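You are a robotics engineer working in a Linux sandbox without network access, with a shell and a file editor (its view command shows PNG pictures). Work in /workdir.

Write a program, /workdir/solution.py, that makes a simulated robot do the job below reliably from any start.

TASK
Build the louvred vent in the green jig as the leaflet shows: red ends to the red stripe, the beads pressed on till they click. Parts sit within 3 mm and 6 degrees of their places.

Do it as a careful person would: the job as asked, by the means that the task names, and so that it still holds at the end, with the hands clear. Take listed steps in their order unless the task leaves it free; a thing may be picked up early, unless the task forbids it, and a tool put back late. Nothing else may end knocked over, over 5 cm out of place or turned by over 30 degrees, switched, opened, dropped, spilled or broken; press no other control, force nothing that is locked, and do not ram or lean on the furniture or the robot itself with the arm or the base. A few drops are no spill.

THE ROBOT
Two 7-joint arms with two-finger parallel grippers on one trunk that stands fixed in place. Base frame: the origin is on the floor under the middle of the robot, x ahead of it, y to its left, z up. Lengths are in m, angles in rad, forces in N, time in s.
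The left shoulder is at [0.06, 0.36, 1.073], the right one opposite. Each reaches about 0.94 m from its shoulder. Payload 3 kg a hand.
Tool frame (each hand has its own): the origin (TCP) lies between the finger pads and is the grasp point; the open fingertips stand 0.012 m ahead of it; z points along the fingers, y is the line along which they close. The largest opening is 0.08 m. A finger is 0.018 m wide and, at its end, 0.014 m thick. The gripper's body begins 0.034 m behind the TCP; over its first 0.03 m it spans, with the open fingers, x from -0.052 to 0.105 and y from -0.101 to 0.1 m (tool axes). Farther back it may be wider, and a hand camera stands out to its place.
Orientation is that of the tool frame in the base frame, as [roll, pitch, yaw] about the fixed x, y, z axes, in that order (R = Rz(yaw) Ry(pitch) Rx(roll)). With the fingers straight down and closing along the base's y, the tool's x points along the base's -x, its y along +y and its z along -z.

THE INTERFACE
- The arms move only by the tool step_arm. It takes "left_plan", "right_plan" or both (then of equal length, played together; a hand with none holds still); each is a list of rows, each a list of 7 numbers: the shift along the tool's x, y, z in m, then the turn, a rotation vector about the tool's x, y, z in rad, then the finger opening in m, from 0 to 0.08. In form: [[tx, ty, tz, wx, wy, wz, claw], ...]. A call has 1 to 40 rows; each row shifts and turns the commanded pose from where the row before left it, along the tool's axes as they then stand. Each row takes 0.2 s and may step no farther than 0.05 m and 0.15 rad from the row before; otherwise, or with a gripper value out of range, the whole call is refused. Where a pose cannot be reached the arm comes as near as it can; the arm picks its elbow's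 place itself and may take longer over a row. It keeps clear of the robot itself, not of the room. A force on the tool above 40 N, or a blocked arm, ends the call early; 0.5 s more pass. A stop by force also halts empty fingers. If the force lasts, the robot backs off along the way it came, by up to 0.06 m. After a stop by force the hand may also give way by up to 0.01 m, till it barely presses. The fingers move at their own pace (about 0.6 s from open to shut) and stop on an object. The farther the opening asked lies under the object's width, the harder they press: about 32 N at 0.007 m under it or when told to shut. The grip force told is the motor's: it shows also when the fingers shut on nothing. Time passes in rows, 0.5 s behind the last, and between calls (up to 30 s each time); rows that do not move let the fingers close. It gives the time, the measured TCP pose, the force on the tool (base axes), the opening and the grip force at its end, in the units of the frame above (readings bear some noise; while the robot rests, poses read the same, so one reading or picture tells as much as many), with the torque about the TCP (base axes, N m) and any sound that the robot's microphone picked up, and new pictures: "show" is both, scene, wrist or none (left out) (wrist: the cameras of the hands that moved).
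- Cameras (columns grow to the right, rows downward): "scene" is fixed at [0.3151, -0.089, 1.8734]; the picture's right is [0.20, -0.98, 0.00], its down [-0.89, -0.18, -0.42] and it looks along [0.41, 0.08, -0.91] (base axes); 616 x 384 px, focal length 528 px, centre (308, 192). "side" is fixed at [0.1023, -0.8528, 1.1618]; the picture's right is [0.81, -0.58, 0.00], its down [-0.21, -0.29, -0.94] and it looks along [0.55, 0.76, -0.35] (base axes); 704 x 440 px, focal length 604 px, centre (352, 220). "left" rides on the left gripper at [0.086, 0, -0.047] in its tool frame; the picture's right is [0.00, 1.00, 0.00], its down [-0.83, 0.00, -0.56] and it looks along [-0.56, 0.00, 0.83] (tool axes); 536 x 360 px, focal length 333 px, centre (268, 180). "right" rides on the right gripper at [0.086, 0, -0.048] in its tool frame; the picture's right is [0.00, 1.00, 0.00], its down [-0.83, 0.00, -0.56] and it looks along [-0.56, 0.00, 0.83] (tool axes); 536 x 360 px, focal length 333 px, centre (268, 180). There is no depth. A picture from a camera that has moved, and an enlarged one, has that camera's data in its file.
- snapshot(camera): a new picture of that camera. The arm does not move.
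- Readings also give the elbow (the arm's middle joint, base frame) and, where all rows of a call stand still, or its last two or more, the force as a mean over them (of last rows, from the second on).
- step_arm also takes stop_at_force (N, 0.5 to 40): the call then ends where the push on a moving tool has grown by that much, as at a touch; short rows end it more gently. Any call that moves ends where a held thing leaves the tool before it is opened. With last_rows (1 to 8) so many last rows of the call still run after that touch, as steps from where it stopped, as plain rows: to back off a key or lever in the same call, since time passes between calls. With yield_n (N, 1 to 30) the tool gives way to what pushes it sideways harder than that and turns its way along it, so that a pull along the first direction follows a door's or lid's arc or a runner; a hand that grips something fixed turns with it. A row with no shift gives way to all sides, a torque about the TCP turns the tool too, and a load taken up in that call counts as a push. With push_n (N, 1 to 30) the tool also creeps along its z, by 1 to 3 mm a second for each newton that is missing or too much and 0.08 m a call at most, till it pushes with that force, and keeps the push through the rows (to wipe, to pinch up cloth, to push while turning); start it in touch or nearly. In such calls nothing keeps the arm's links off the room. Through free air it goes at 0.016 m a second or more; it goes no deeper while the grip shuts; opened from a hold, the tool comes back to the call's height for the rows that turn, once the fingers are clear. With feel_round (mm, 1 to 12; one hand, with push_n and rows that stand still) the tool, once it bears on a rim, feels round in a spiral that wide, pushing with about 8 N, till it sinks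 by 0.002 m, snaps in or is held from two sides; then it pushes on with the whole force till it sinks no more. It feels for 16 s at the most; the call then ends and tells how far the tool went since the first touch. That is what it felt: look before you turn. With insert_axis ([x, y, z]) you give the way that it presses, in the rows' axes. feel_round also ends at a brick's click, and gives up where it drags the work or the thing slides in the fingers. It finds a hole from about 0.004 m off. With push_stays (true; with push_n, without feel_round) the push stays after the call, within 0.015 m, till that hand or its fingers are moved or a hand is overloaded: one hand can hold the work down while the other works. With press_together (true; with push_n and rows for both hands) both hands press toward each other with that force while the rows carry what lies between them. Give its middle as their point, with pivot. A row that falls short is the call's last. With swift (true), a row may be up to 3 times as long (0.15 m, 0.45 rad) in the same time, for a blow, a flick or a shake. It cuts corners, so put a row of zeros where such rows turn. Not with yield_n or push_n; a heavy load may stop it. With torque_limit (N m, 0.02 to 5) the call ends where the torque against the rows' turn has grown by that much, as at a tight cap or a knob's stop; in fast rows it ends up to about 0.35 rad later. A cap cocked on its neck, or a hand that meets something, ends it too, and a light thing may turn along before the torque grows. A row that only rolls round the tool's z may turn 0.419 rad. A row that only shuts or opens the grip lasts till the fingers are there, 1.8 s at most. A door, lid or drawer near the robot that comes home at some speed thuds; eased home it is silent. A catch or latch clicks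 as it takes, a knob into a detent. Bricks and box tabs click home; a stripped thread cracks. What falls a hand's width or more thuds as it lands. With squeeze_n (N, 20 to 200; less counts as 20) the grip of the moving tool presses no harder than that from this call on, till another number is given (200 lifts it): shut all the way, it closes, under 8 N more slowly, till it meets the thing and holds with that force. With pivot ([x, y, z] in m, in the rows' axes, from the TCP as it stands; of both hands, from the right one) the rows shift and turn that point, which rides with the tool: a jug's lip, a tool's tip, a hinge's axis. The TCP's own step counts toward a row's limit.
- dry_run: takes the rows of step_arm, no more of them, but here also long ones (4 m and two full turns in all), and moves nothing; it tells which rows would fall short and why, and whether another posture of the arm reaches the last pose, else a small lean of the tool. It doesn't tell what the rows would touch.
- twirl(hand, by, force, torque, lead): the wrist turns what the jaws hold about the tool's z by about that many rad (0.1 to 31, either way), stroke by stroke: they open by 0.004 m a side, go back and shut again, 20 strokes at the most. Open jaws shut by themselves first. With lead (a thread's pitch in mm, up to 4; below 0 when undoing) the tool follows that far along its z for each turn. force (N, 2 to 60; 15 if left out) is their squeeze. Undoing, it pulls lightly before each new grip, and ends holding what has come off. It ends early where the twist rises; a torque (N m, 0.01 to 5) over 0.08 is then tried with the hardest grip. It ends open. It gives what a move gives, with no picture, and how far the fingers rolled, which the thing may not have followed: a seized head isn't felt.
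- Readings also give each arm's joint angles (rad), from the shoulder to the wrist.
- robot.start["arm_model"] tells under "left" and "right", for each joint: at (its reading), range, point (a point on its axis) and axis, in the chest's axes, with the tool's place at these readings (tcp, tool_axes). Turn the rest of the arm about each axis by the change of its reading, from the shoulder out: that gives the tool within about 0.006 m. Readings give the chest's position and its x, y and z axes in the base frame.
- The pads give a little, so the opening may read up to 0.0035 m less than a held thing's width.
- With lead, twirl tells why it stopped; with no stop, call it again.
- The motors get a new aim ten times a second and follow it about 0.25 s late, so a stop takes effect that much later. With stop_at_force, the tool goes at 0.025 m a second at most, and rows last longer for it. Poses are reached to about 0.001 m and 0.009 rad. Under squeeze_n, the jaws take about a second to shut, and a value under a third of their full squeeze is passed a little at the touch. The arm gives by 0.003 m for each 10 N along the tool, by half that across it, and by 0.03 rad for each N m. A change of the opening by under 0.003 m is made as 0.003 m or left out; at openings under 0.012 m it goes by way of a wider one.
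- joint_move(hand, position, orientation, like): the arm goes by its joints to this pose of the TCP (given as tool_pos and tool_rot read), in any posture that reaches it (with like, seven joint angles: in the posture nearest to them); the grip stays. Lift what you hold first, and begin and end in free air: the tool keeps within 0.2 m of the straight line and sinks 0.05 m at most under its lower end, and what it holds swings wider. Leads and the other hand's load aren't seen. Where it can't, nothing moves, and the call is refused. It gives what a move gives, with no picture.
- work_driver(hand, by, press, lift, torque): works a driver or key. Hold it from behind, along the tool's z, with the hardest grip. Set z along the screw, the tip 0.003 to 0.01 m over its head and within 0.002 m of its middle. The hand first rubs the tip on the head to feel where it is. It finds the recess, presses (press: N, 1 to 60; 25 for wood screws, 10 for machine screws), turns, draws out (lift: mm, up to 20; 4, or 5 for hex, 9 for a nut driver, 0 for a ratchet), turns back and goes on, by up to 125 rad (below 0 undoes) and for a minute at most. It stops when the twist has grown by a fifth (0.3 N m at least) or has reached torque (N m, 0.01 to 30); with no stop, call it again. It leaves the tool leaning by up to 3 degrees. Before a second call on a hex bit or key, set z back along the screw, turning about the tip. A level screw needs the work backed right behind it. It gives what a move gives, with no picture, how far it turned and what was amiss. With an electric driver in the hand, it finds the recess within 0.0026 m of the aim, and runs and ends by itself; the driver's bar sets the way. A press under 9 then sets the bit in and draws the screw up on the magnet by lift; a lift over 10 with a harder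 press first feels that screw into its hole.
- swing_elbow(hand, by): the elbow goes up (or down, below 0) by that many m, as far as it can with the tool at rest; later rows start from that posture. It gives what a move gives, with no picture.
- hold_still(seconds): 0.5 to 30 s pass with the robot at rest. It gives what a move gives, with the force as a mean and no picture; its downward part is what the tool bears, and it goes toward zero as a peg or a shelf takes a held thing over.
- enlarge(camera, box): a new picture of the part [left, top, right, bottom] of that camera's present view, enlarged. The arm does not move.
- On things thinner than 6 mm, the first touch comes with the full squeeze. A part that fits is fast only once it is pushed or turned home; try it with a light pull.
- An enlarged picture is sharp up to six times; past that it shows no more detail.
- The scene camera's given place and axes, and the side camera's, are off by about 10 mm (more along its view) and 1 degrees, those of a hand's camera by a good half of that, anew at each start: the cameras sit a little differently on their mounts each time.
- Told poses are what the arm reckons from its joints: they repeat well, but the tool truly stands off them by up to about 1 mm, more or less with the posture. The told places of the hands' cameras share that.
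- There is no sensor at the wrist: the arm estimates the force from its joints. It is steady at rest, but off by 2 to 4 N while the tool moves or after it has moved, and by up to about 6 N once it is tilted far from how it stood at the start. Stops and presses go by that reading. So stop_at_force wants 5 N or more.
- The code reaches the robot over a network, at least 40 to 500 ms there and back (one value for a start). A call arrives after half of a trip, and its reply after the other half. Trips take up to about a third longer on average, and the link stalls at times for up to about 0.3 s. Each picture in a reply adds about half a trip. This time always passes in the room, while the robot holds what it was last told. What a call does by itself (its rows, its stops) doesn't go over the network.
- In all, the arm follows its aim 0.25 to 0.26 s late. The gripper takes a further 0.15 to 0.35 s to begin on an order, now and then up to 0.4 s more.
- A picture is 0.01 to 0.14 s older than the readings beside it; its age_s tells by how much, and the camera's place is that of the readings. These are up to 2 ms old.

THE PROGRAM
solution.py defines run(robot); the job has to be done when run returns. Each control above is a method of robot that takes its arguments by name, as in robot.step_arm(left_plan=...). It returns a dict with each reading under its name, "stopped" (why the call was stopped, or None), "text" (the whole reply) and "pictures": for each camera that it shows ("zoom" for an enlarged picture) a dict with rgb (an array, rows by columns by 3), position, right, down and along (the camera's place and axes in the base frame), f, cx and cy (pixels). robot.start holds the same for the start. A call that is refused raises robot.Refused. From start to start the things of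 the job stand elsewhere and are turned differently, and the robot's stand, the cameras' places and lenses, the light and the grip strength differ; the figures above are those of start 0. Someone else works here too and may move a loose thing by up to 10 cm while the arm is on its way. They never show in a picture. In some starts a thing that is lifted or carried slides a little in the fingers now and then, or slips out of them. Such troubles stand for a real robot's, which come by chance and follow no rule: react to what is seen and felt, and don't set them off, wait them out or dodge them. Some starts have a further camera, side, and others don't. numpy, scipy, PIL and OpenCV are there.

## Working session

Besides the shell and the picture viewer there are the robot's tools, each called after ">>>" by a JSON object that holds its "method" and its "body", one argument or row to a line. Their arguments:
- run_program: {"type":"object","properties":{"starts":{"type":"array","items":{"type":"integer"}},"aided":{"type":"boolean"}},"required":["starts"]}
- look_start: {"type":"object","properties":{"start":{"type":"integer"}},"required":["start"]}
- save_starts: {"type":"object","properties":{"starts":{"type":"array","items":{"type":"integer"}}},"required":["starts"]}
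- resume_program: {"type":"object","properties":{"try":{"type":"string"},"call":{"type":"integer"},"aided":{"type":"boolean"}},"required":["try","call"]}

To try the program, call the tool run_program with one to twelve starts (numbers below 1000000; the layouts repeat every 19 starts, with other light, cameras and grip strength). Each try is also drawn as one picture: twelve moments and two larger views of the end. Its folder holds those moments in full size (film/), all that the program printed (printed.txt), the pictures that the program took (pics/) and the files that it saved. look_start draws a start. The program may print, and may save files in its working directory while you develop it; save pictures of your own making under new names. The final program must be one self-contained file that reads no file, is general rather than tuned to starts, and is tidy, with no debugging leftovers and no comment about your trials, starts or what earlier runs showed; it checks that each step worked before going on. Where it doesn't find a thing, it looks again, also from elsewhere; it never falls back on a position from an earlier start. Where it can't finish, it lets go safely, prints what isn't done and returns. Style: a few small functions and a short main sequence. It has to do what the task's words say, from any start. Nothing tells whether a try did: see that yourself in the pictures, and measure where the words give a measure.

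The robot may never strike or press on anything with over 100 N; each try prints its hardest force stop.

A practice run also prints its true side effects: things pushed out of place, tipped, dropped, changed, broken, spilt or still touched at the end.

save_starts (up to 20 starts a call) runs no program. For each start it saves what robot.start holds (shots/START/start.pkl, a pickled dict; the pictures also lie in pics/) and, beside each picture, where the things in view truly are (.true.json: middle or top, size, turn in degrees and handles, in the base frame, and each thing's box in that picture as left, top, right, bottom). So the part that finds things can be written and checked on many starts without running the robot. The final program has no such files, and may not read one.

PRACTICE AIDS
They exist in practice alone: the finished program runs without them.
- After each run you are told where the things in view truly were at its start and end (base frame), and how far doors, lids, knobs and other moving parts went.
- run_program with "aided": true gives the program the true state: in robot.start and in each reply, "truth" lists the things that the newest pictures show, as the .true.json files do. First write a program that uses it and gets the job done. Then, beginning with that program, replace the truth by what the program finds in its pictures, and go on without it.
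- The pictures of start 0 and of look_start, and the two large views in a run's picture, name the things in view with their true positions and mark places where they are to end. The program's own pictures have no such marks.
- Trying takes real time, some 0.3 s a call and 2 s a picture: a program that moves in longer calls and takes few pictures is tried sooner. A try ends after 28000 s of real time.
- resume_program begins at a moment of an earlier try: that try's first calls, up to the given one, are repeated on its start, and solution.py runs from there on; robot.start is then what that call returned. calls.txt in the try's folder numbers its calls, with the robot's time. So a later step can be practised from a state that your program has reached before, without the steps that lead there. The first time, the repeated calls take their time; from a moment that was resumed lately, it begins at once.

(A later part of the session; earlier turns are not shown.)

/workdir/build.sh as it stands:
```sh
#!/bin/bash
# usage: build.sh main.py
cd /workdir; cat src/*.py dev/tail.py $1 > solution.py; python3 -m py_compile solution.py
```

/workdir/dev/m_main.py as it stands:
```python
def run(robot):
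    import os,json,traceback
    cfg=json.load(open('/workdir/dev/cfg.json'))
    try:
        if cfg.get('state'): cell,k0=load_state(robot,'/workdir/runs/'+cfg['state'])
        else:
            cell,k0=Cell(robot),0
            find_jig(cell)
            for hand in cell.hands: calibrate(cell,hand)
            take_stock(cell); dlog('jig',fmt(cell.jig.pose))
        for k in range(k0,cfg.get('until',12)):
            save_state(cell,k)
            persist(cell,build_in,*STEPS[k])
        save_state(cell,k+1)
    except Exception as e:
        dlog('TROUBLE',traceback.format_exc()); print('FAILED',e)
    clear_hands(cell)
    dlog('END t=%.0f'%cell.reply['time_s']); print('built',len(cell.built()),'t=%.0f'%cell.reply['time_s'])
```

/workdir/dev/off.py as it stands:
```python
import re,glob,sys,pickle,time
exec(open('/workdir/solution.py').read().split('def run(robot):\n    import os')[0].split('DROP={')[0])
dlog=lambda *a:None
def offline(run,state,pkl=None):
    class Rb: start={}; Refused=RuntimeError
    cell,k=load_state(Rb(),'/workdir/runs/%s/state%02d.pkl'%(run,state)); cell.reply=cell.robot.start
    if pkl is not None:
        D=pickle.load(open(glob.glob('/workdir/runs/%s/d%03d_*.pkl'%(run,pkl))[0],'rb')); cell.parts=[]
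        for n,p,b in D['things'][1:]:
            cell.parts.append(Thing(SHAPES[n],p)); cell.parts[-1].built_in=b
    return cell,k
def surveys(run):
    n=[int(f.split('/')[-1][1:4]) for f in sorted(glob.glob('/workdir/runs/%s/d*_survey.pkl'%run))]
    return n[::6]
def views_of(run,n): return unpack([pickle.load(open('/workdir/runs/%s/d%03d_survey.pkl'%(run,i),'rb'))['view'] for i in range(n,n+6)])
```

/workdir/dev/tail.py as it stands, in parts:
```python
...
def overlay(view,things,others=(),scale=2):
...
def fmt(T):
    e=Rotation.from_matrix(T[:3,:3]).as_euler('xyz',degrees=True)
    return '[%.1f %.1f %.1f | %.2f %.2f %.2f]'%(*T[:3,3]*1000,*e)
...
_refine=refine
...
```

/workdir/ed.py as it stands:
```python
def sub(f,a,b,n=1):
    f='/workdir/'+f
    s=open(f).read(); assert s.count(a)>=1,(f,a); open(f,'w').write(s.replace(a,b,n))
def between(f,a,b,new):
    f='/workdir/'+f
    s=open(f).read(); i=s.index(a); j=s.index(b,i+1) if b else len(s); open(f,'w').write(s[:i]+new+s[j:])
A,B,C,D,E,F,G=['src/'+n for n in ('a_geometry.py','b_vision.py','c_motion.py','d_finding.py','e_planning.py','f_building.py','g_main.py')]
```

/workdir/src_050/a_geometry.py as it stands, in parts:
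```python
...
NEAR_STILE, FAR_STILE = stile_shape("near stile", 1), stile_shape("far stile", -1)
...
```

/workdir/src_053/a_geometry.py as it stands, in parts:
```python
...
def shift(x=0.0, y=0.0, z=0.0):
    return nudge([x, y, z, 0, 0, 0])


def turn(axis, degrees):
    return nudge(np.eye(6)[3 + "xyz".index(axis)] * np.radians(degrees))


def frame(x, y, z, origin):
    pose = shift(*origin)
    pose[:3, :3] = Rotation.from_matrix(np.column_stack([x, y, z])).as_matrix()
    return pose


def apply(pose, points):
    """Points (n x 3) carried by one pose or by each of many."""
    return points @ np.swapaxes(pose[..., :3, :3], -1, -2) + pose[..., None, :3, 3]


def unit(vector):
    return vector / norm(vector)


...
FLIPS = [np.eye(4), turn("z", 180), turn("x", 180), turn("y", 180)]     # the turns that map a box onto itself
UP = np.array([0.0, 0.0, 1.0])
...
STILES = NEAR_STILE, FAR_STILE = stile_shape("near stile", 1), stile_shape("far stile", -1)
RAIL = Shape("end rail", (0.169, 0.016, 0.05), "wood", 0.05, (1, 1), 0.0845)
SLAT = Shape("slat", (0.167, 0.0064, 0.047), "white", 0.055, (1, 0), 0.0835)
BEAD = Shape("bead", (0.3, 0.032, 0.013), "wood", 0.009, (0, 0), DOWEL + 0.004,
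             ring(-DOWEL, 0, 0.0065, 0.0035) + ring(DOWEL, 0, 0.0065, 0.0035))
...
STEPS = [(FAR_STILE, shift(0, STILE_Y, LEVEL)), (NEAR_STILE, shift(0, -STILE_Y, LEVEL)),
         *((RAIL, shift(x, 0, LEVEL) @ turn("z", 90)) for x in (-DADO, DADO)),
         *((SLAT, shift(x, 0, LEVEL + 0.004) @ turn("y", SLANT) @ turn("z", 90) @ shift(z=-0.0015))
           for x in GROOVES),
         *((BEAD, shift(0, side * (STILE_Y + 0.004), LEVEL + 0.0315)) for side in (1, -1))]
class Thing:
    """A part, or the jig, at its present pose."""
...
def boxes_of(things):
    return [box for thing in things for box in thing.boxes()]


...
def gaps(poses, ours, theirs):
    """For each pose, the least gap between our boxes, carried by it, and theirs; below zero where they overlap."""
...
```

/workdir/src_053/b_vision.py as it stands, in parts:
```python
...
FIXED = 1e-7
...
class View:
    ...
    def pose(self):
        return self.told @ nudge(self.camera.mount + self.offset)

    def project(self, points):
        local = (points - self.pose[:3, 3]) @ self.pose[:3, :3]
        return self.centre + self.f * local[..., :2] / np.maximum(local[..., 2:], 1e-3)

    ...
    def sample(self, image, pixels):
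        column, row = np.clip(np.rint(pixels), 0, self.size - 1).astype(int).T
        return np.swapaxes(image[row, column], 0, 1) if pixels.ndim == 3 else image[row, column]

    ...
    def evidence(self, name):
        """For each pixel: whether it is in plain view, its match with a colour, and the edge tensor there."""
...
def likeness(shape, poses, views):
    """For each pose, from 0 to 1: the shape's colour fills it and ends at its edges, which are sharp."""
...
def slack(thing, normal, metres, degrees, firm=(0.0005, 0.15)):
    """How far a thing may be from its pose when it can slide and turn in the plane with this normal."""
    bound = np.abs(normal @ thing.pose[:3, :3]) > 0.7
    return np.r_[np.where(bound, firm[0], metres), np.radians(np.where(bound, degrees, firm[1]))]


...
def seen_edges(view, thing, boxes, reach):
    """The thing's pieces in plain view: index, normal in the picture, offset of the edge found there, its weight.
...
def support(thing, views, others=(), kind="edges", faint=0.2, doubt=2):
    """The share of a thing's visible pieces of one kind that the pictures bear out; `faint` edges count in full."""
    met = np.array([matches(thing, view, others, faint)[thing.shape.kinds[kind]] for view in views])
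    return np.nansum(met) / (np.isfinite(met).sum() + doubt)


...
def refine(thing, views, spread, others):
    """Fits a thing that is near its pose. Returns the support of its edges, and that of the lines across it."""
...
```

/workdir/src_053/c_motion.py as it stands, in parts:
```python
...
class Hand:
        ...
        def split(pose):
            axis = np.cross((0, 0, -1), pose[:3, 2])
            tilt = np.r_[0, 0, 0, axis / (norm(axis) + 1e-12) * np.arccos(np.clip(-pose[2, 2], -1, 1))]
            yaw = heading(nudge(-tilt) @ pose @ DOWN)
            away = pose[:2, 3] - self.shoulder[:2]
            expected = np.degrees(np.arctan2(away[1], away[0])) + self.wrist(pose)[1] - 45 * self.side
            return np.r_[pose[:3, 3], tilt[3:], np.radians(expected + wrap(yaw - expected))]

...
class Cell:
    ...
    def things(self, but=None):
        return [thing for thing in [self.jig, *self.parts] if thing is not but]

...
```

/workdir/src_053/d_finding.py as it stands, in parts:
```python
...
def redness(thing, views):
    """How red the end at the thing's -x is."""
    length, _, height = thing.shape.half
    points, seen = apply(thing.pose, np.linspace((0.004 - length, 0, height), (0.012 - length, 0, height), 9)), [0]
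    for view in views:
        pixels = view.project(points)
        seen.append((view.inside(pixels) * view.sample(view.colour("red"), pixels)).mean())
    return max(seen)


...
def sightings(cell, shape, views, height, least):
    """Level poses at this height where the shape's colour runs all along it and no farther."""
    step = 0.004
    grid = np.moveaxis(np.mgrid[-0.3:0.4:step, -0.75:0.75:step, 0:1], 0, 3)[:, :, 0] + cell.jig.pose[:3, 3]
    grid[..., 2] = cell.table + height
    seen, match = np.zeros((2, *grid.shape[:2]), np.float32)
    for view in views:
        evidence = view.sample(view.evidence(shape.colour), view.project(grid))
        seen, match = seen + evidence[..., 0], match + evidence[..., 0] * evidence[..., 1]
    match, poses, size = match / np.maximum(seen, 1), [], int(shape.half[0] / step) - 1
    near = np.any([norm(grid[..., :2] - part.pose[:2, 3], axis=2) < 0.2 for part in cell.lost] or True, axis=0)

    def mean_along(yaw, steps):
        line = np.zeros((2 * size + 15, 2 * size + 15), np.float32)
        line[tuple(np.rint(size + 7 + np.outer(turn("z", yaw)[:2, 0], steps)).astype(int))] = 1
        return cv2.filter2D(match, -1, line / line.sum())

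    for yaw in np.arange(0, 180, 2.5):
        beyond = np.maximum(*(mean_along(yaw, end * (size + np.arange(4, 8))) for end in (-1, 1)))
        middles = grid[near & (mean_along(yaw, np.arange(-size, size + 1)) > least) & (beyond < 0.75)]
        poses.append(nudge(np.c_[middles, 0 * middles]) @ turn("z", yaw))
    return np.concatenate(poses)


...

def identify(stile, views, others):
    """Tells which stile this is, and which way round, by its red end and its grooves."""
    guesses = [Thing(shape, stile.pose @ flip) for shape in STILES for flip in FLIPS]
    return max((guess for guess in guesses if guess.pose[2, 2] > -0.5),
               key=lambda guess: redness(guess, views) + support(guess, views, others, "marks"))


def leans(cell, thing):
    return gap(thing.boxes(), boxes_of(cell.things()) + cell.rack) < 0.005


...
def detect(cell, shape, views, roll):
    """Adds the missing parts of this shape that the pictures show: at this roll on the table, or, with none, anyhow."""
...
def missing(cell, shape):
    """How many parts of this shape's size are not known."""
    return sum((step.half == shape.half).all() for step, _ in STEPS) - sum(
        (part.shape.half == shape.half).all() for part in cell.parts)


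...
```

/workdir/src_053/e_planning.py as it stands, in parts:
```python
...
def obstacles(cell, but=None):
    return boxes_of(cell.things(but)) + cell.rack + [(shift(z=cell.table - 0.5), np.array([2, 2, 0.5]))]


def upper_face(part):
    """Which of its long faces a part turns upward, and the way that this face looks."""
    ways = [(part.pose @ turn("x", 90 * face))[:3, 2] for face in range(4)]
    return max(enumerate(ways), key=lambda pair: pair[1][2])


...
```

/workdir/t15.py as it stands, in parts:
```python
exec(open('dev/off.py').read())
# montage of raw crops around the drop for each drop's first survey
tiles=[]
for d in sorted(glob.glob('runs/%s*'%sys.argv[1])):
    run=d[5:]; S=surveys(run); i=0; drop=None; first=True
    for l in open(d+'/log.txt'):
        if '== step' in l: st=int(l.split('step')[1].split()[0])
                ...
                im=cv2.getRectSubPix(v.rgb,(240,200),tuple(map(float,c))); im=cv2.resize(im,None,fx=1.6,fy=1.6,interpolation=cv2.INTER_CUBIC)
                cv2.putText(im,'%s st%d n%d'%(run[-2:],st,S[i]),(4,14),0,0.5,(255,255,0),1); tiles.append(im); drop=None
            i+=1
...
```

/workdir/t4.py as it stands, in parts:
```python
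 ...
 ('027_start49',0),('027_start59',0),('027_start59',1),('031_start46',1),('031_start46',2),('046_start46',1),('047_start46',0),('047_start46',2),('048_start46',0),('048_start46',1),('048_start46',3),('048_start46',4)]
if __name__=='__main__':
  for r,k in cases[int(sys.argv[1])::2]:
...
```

View /workdir/t_a.png

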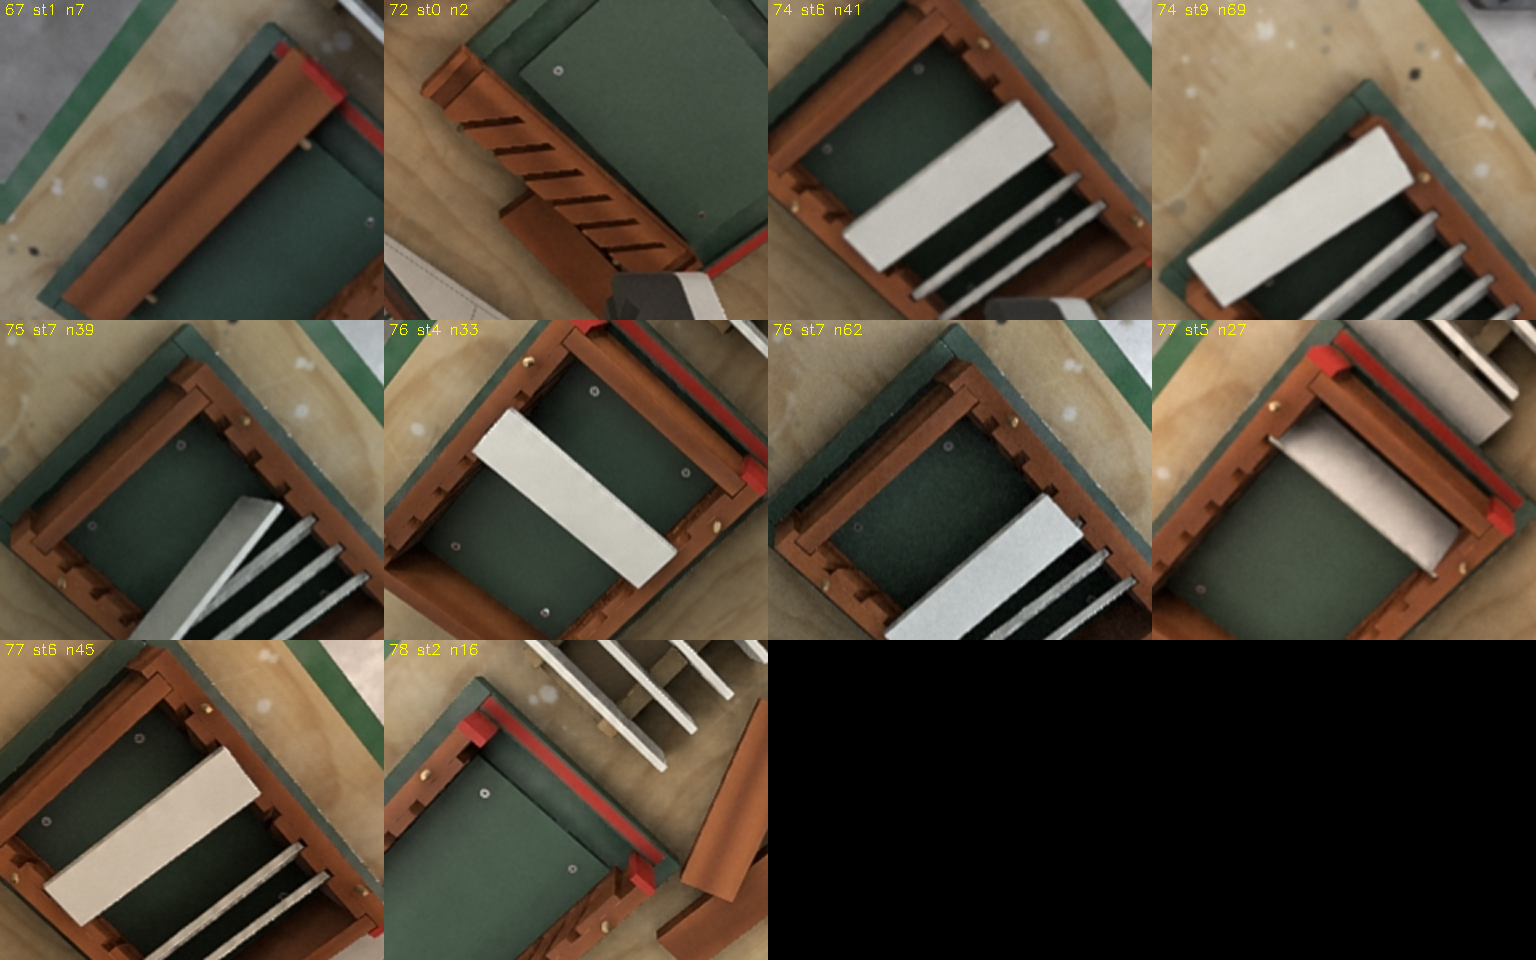

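```bash
cd /workdir; cat > t16.py <<'E'
exec(open('dev/off.py').read())
import os
def cases_of(prefix):
    out=[]
    for d in sorted(glob.glob('runs/%s*'%prefix)):
        run=d[5:]; S=surveys(run); i=0; drop=None; first=True; left=0
        for l in open(d+'/log.txt'):
            if '== step' in l: st=int(l.split('step')[1].split()[0]); drop=None
            if 'DROP' in l: drop=np.array([float(x)/1000 for x in l.split('[')[2].split()[:3]]); left=3
            if '] pick ' in l and left<3: drop=None
            if '] parts ' in l:
                if first: first=False; continue
                if drop is not None and left>0: out.append((run,st,S[i],drop)); left-=1
                i+=1
    return out
def setup(run,st,n,drop):
    cell,k=offline(run,st); views=views_of(run,n); shape=STEPS[k][0]
    gone=[p for p in cell.parts if not p.built_in and min(_refine(p,views,slack(p,UP,0.002,0.5,(FIXED,0.1)),cell.things(p)))<0.55]
    cell.parts=[p for p in cell.parts if p not in gone]; cell.lost=gone
    for p in gone[:1]: p.pose=shift(*drop)
    return cell,views,shape
if __name__=='__main__':
    DEBUG=len(sys.argv)>3; tiles=[]
    sel=sys.argv[2].split(',') if len(sys.argv)>2 and sys.argv[2]!='all' else None
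    for run,st,n,drop in cases_of(sys.argv[1]):
        if sel and '%s:%d'%(run.split('start')[1],n) not in sel: continue
        cell,views,shape=setup(run,st,n,drop); old=list(cell.parts); t=time.time()
        for roll,sh in itertools.product((None,0,90),(NEAR_STILE,BEAD,RAIL,SLAT)):
            if missing(cell,sh): detect(cell,sh,views,roll)
        new=[p for p in cell.parts if p not in old]
        print(run,st,n,'gone',len(cell.lost),[(p.shape.name,fmt(p.pose),'%.2f'%support(p,views,cell.things())) for p in new],'%.0fs'%(time.time()-t),flush=True)
        P=new[0].pose[None,:3,3] if new else np.r_[drop[:2],0.76][None]
        v=min(views,key=lambda v:norm(v.project(P)[0]-v.size/2)); c=v.project(P)[0]
        im=cv2.getRectSubPix(overlay(v,new,cell.things(),2),(380,320),tuple(map(float,2*c)))
        cv2.putText(im,'%s st%d n%d'%(run.split('start')[1],st,n),(4,14),0,0.5,(255,255,0),1); tiles.append(im)
    while len(tiles)%5: tiles.append(0*tiles[0])
    cv2.imwrite('t_a.png',np.vstack([np.hstack(tiles[i:i+5]) for i in range(0,len(tiles),5)])[...,::-1])
E
python3 - <<'E'
exec(open('ed.py').read())
between(D,'def tumbled(','def identify(','''def strange_lines(view, shape, things):
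    """Long straight edges along the shape's colour that the known things do not explain, as rays to their ends."""
    plain, colour = np.moveaxis(view.evidence(shape.colour)[..., :2], 2, 0)
    telling, boxes = (plain * cv2.dilate(colour, np.ones((5, 5))) > 0.5).astype(np.uint8), boxes_of(things)
    for thing in things:
        pieces = thing.shape.pieces[seen_edges(view, thing, boxes, 2)[0]]
        pixels = view.project(apply(thing.pose, pieces.reshape(-1, 3))).reshape(-1, 2, 2)
        cv2.polylines(telling, list(np.rint(pixels).astype(np.int32)), False, 0, 2)
    found = [cv2.createLineSegmentDetector().detect(np.uint8(image))[0] for image in (view.tones[..., 0], 255 * colour)]
    ends = np.vstack([np.zeros((0, 1, 4)), *(lines for lines in found if lines is not None)]).reshape(-1, 2, 2)
    ends = ends[norm(ends[:, 1] - ends[:, 0], axis=1) > 30]
    ends = ends[view.sample(telling, np.linspace(ends[:, 0], ends[:, 1], 20, axis=1)).mean(axis=1) > 0.5]
    return view.rays(ends.reshape(-1, 2)).reshape(-1, 2, 3)


def strange_edges(cell, shape, views):
    """Those lines in space (n x 2 x 3) that two pictures agree on, the longest first."""
    lines, edges = {view: strange_lines(view, shape, cell.things()) for view in views}, []
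    for one, other in itertools.permutations(views, 2):
        eye, planes = one.pose[:3, 3], np.cross(lines[other][:, 0], lines[other][:, 1])
        depths = planes @ (other.pose[:3, 3] - eye) / (lines[one] @ planes.T)
        points = eye + np.moveaxis(depths, 2, 0)[..., None] * lines[one]
        rays = points - other.pose[:3, 3]
        a, b = (np.einsum("pk,plek->ple", planes, np.cross(lines[other][:, end, None, None], rays)) for end in (0, 1))
        shares, height = np.clip(a / (a - b), 0, 1), points[..., 2] - cell.table
        length = norm(points[:, :, 1] - points[:, :, 0], axis=2)
        good = (np.ptp(shares, axis=2) > 0.5) & (np.abs(height - 0.045) < 0.05).all(axis=2)
        edges += list(points[good & (length > 0.04) & (length < 2.1 * shape.half[0])])
    return np.array(sorted(edges, key=lambda edge: -norm(edge[1] - edge[0]))).reshape(-1, 2, 3)


def tumbled(cell, shape, views):
    """The same for a part that leans on something or lies on top of it: it hangs on one of its long edges."""
    poses = [np.zeros((0, 4, 4))]
    rolls = np.array([turn("x", roll) @ shift(*shape.half * (1, side, -1))
                      for roll in range(-90, 91, 10) for side in (-1, 1)])
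    edges = strange_edges(cell, shape, views)
    DEBUG and print('   edges', len(edges)) #DEV
    for edge in edges[:60]:
        for a, b in (edge, edge[::-1]):
            across = unit(np.cross(UP, b - a))
            poses.append(frame(unit(b - a), across, np.cross(unit(b - a), across), a) @ rolls)
    poses = np.concatenate(poses)
    return poses, likeness(shape, poses, views), np.array([0.005, 0.002, 0.002, 0.1, 0.02, 0.02])


''')
E
./build.sh dev/m_main.py; python3 t16.py 052 all d 2>&1 | cut -c1-200
```

```text
   edges 98
    near stile None 4560 [641.4 -27.9 751.0 | -89.68 -0.00 -92.08] 1.80 gap 1.5
052_start67 1 7 gone 1 [('near stile', '[641.4 -27.9 751.0 | -89.68 -0.00 -92.08]', '0.93')] 2s
   edges 18
    near stile None 1368 [640.5 -26.8 748.3 | 91.35 -1.40 87.70] 1.66 gap -5.3
052_start67 1 13 gone 1 [('near stile', '[640.5 -26.8 748.3 | -91.35 1.40 -92.30]', '0.90')] 2s
   edges 249
    near stile None 4560 [641.3 -27.8 751.9 | 90.33 0.03 87.97] 1.88 gap 2.3
   edges 102
    end rail None 4560 [917.5 266.8 746.0 | 2.96 -0.61 -70.42] 1.59 gap 65.5
052_start67 1 19 gone 2 [('far stile', '[641.3 -27.8 751.9 | 89.67 -0.03 -92.03]', '0.99'), ('end rail', '[917.8 266.9 746.4 | 0.06 -0.03 -70.28]', '0.80')] 3s
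   edges 222
    near stile None 4560 [818.3 -172.8 750.1 | -88.25 0.02 92.50] 1.65 gap -0.4
   edges 62
    end rail None 4560 [883.5 -93.6 719.2 | -60.27 1.51 -92.53] 1.37 gap 27.6
    end rail None 4560 [877.9 -90.2 729.5 | 88.37 0.26 86.50] 1.64 gap 4.6
052_start72 0 2 gone 2 [('far stile', '[818.3 -172.8 750.1 | -91.75 -0.02 -87.50]', '0.89'), ('end rail', '[877.8 -90.1 730.0 | 89.99 0.01 86.67]', '0.94')] 4s
   edges 46
    near stile None 3496 [815.7 -165.4 767.2 | 92.30 -1.94 -87.83] 1.55 gap 11.2
    near stile None 3496 [817.7 -166.0 751.4 | 94.37 2.55 -87.31] 1.53 gap -7.1
   edges 21
    end rail None 1596 [878.5 -90.5 727.8 | 84.43 0.19 86.43] 1.52 gap 8.7
052_start72 0 8 gone 2 [('far stile', '[817.7 -166.0 751.4 | -85.63 2.55 -87.31]', '0.71'), ('end rail', '[877.9 -89.8 730.0 | -90.00 -0.03 86.70]', '0.85')] 3s
   edges 143
    slat None 4560 [709.3 21.7 783.9 | -90.01 -0.05 178.04] 1.76 gap -0.3
052_start74 6 41 gone 1 [('slat', '[709.3 21.7 783.9 | 89.99 -0.05 178.04]', '0.90')] 1s
   edges 259
    slat None 4560 [703.3 -88.7 783.7 | 90.59 0.27 -8.47] 1.74 gap -2.0
052_start74 9 69 gone 1 [('slat', '[703.3 -88.7 783.7 | -89.41 0.27 -8.47]', '0.88')] 1s
   edges 192
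    slat None 4560 [1022.0 48.7 712.9 | 37.90 4.05 -87.23] 1.72 gap 174.6
    slat None 4560 [1024.2 -17.0 709.4 | -38.27 -3.00 92.26] 1.71 gap 177.4
    slat None 4560 [993.1 55.7 752.1 | 35.75 3.54 -87.87] 1.60 gap 147.2
    slat None 4560 [1029.4 -54.3 726.0 | -77.07 -2.67 91.91] 1.24 gap 176.5
    slat None 4560 [1090.2 -119.3 728.9 | 92.67 -0.28 -0.31] 1.30 gap 180.1
    slat 0 5449 [713.5 101.6 745.4 | -0.00 0.03 0.16] 1.38 gap -17.9
    slat 0 5449 [715.0 64.3 746.9 | 0.00 -0.01 27.47] 0.92 gap -29.8
    slat 0 5449 [712.4 49.3 746.7 | -0.00 0.07 19.15] 0.85 gap -16.8
    slat 0 5449 [477.8 -57.8 747.7 | -0.00 -0.01 115.65] 0.76 gap 75.9
    slat 0 5449 [487.6 -53.8 747.8 | -0.04 -0.01 108.17] 0.71 gap 76.0
    slat 90 2908 [713.6 80.0 726.0 | 90.00 0.00 2.50] 0.58 gap -5.4
052_start75 7 39 gone 1 [] 8s
   edges 105
    slat None 4560 [1091.9 -118.7 726.6 | 94.44 0.41 -0.08] 1.32 gap 181.9
    slat None 4560 [1035.1 195.2 725.3 | 97.12 -1.86 -91.10] 1.25 gap 183.3
    slat None 4560 [723.0 28.1 788.1 | -92.40 15.83 -178.11] 1.14 gap 1.6
    slat None 4560 [1020.0 161.2 714.0 | 30.60 -3.36 -91.99] 1.56 gap 175.9
    slat None 4560 [1001.2 209.7 780.7 | 90.07 -1.19 -90.82] 1.11 gap 150.0
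    slat 0 11497 [707.3 58.8 745.3 | -0.00 0.02 161.06] 0.79 gap -23.2
    slat 0 11497 [713.3 102.3 743.9 | -0.00 0.05 4.34] 1.07 gap -19.4
    slat 0 11497 [710.9 69.9 738.5 | 0.09 0.16 13.44] 0.96 gap -25.0
    slat 0 11497 [713.9 43.9 748.1 | -0.00 -0.01 163.78] 0.79 gap -15.2
    slat 0 11497 [727.5 141.7 743.8 | 0.15 -0.01 179.54] 1.21 gap -24.5
    slat 90 3115 [705.6 72.0 726.0 | 90.00 0.00 5.00] 0.57 gap -5.4
    slat 90 3115 [456.8 -14.8 724.0 | 89.97 -0.03 118.70] 0.59 gap 75.2
052_start75 7 45 gone 1 [] 10s
   edges 315
    slat None 4560 [1021.3 96.3 715.8 | 41.95 -2.20 -92.19] 1.68 gap 173.5
    slat None 4560 [999.3 122.7 741.3 | -41.33 1.38 88.30] 1.64 gap 152.4
    slat None 4560 [1091.0 -123.0 732.9 | 84.25 -5.61 -2.45] 1.37 gap 179.9
    slat None 4560 [1026.5 99.1 731.1 | 95.19 -2.11 -91.61] 1.06 gap 174.0
    slat None 4560 [727.5 33.2 776.4 | -38.89 16.87 -177.34] 1.29 gap -8.9
    slat 0 4736 [712.9 102.6 749.2 | -0.00 -0.00 151.35] 0.98 gap -32.0
    slat 0 4736 [716.0 64.5 747.5 | 0.00 0.01 169.97] 1.16 gap -19.4
    slat 0 4736 [713.8 133.0 743.3 | 0.24 0.05 0.07] 1.39 gap -20.1
    slat 0 4736 [713.5 44.8 746.9 | -0.00 0.01 14.78] 0.86 gap -16.4
    slat 0 4736 [484.9 -89.0 747.2 | 0.00 0.00 71.96] 0.62 gap 78.9
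    slat 90 4664 [721.6 112.0 726.0 | 90.00 0.00 177.50] 0.64 gap -5.4
    slat 90 4664 [717.6 80.0 726.0 | 90.00 0.00 15.00] 0.59 gap -5.4
052_start75 7 51 gone 1 [] 9s
   edges 111
    slat None 4560 [710.6 88.5 784.8 | -89.87 0.14 -0.84] 1.76 gap -0.8
052_start76 4 33 gone 1 [('slat', '[710.6 88.5 784.8 | -89.87 0.14 -0.84]', '0.88')] 1s
   edges 138
    slat None 4560 [716.5 38.8 783.5 | -90.08 1.03 -179.22] 1.73 gap -1.5
052_start76 7 62 gone 1 [('slat', '[716.5 38.8 783.5 | 89.92 1.03 -179.22]', '0.89')] 1s
   edges 52
    slat None 3952 [716.9 38.6 783.2 | -89.84 0.90 -179.13] 1.79 gap -1.7
052_start76 7 68 gone 1 [('slat', '[716.9 38.6 783.2 | -89.84 0.90 -179.13]', '0.94')] 1s
   edges 201
    slat None 4560 [716.0 38.5 783.9 | 90.52 0.97 -179.16] 1.59 gap -1.2
052_start76 7 74 gone 1 [('slat', '[716.0 38.5 783.9 | -89.48 0.97 -179.16]', '0.76')] 1s
   edges 173
    slat None 4560 [1069.3 -52.4 723.7 | -80.45 -0.33 98.13] 1.33 gap 207.7
    slat None 4560 [654.1 265.0 752.5 | -1.90 -0.22 0.06] 1.50 gap 25.6
    slat None 4560 [655.1 282.4 745.7 | -66.32 0.99 -179.77] 1.41 gap -10.9
052_start77 5 27 gone 2 [('slat', '[654.1 265.2 751.2 | 0.01 -0.01 0.09]', '0.97'), ('slat', '[655.1 282.4 745.7 | -66.32 0.99 -179.77]', '0.69')] 2s
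   edges 76
    slat None 4560 [654.2 261.1 751.2 | -10.36 0.18 -0.14] 1.72 gap 24.5
    slat None 4560 [654.0 280.4 747.8 | -61.89 -0.16 180.00] 1.50 gap -7.7
052_start77 5 33 gone 2 [('slat', '[654.2 261.1 751.2 | -10.36 0.18 -0.14]', '0.97'), ('slat', '[654.0 280.4 747.8 | -61.89 -0.16 180.00]', '0.74')] 1s
   edges 138
    slat None 4560 [708.3 -49.8 784.6 | -89.22 -0.04 177.15] 1.79 gap -0.8
052_start77 6 45 gone 1 [('slat', '[708.3 -49.8 784.6 | -89.22 -0.04 177.15]', '0.93')] 1s
   edges 59
    slat None 4484 [708.4 -49.9 784.6 | 90.68 0.21 177.15] 1.83 gap -1.0
052_start77 6 51 gone 1 [('slat', '[708.4 -49.9 784.6 | -89.32 0.21 177.15]', '0.96')] 1s
   edges 79
    end rail None 4560 [821.8 98.6 738.5 | -81.84 -3.34 -66.41] 1.80 gap 3.5
    end rail None 4560 [894.3 34.5 730.4 | -89.20 -0.80 87.84] 1.74 gap -1.3
052_start78 2 16 gone 2 [('end rail', '[821.8 98.6 738.5 | -81.84 -3.34 -66.41]', '0.97'), ('end rail', '[894.7 34.2 729.8 | -89.97 -0.10 87.51]', '0.96')] 1s
```

```bash
cd /workdir; python3 - <<'E'
exec(open('ed.py').read())
sub(D,'''    return np.array(sorted(edges, key=lambda edge: -norm(edge[1] - edge[0]))).reshape(-1, 2, 3)
''','''    return edges
''')
sub(D,'"""Those lines in space (n x 2 x 3) that two pictures agree on, the longest first."""','"""The ends in space of those lines that two pictures agree on."""')
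between(D,'def tumbled(','def identify(','''def tumbled(cell, shape, views):
    """The same for a lost part that leans on something or lies on top of it: each guess hangs on a long edge."""
    def promise(edge):
        return norm(edge[1] - edge[0]) - min(norm(edge.mean(axis=0) - part.pose[:3, 3]) for part in cell.lost)

    rolls = np.array([turn("x", roll) @ shift(*shape.half * (1, side, -1))
                      for roll in range(-90, 91, 10) for side in (-1, 1)])
    guesses, spread = [], np.array([0.005, 0.002, 0.002, 0.1, 0.02, 0.02])
    for edge in sorted(strange_edges(cell, shape, views), key=promise)[-80:]:
        along, across = unit(edge[1] - edge[0]), unit(np.cross(UP, edge[1] - edge[0]))
        start = frame(along, across, np.cross(along, across), edge[0])
        poses = np.concatenate([start @ rolls, start @ shift(norm(edge[1] - edge[0])) @ turn("z", 180) @ rolls])
        scores = likeness(shape, poses, views) - (gaps(poses, shape.boxes, obstacles(cell)) < -0.012)
        guesses.append((scores.max(), Thing(shape, poses[scores.argmax()])))
    things = [thing for _, thing in sorted(guesses, key=lambda guess: guess[0])[-25:]]
    supports = [refine(thing, views, spread, cell.things())[0] for thing in things]
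    poses = np.array([thing.pose for thing in things]).reshape(-1, 4, 4)
    return poses, (likeness(shape, poses, views) + supports) / 2, spread


''')
sub(D,'''    near = np.any([norm(grid[..., :2] - part.pose[:2, 3], axis=2) < 0.2 for part in cell.lost] or True, axis=0)
''','')
sub(D,'grid[near & (mean_along','grid[(mean_along')
between(D,'def identify(','def leans(','''def identify(stile, views, others):
    """Tells which stile this is, and which way round, by its red end and its grooves."""
    known = [other.shape for other in others]
    guesses = [Thing(shape, stile.pose @ flip) for shape in STILES if shape not in known for flip in FLIPS]
    return max((guess for guess in guesses if guess.pose[2, 2] > -0.5),
               key=lambda guess: redness(guess, views) + support(guess, views, others, "marks"))


''')
sub(D,'''    length, _, height = thing.shape.half
    points, seen = apply(thing.pose, np.linspace((0.004 - length, 0, height), (0.012 - length, 0, height), 9)), [0]
''','''    top = turn("x", 90 * upper_face(thing)[0])[:3, 2] * thing.shape.half
    points, seen = apply(thing.pose, top + np.outer(np.linspace(0.004, 0.012, 9) - thing.shape.half[0], (1, 0, 0))), [0]
''')
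E
./build.sh dev/m_main.py; python3 t16.py 052 all 2>&1 | cut -c1-200
```

```text
052_start67 1 7 gone 1 [('near stile', '[641.4 -27.9 751.0 | -89.67 -0.02 -92.08]', '0.93')] 6s
052_start67 1 13 gone 1 [('near stile', '[640.5 -26.8 748.3 | -91.36 1.39 -92.30]', '0.90')] 4s
052_start67 1 19 gone 2 [('near stile', '[641.5 -27.8 751.9 | -88.80 -0.05 -92.03]', '0.99'), ('end rail', '[917.5 267.0 746.4 | -0.08 0.04 109.50]', '0.80')] 10s
052_start72 0 2 gone 2 [('far stile', '[818.3 -172.8 750.1 | -91.77 -0.05 -87.50]', '0.89'), ('end rail', '[877.9 -90.0 730.0 | -90.00 0.00 -93.24]', '0.93')] 9s
052_start72 0 8 gone 2 [('far stile', '[818.2 -173.5 750.1 | 93.45 -0.47 -87.75]', '0.79'), ('end rail', '[877.9 -89.5 730.0 | -89.99 -0.05 86.87]', '0.84')] 7s
052_start74 6 41 gone 1 [('slat', '[709.3 21.7 783.9 | -89.98 0.07 -1.95]', '0.90')] 3s
052_start74 9 69 gone 1 [] 12s
052_start75 7 39 gone 1 [('slat', '[724.3 28.3 790.3 | -7.25 -17.35 2.76]', '0.77')] 3s
052_start75 7 45 gone 1 [('slat', '[725.3 28.9 786.8 | -0.46 -17.32 2.80]', '0.95')] 2s
052_start75 7 51 gone 1 [('slat', '[724.7 27.9 787.9 | -1.02 -17.18 2.65]', '0.96')] 2s
052_start76 4 33 gone 1 [('slat', '[710.6 88.5 784.8 | -89.88 0.13 -0.84]', '0.88')] 2s
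052_start76 7 62 gone 1 [('slat', '[716.5 38.8 783.5 | 89.91 1.02 -179.23]', '0.89')] 3s
052_start76 7 68 gone 1 [('slat', '[716.8 38.6 783.2 | -89.84 0.90 -179.12]', '0.96')] 2s
052_start76 7 74 gone 1 [('slat', '[715.8 38.5 783.9 | -89.47 0.99 -179.16]', '0.73')] 2s
052_start77 5 27 gone 2 [('slat', '[665.2 191.2 735.6 | 61.35 -0.03 -179.97]', '0.96'), ('slat', '[653.9 245.8 771.9 | 88.25 -0.31 179.80]', '0.76')] 3s
052_start77 5 33 gone 2 [('slat', '[654.2 281.4 752.1 | -55.77 0.96 -179.67]', '0.63'), ('slat', '[654.4 245.0 768.8 | 86.22 0.02 -179.98]', '0.78')] 3s
052_start77 6 45 gone 1 [('slat', '[708.3 -49.7 784.6 | 89.21 0.06 -2.86]', '0.93')] 2s
052_start77 6 51 gone 1 [('slat', '[708.4 -50.0 784.8 | -89.16 0.34 177.08]', '0.95')] 2s
052_start78 2 16 gone 2 [('end rail', '[821.6 98.6 738.8 | -81.97 -3.18 -66.36]', '0.95'), ('end rail', '[894.7 34.2 729.8 | -89.97 -0.10 87.50]', '0.96')] 3s
```

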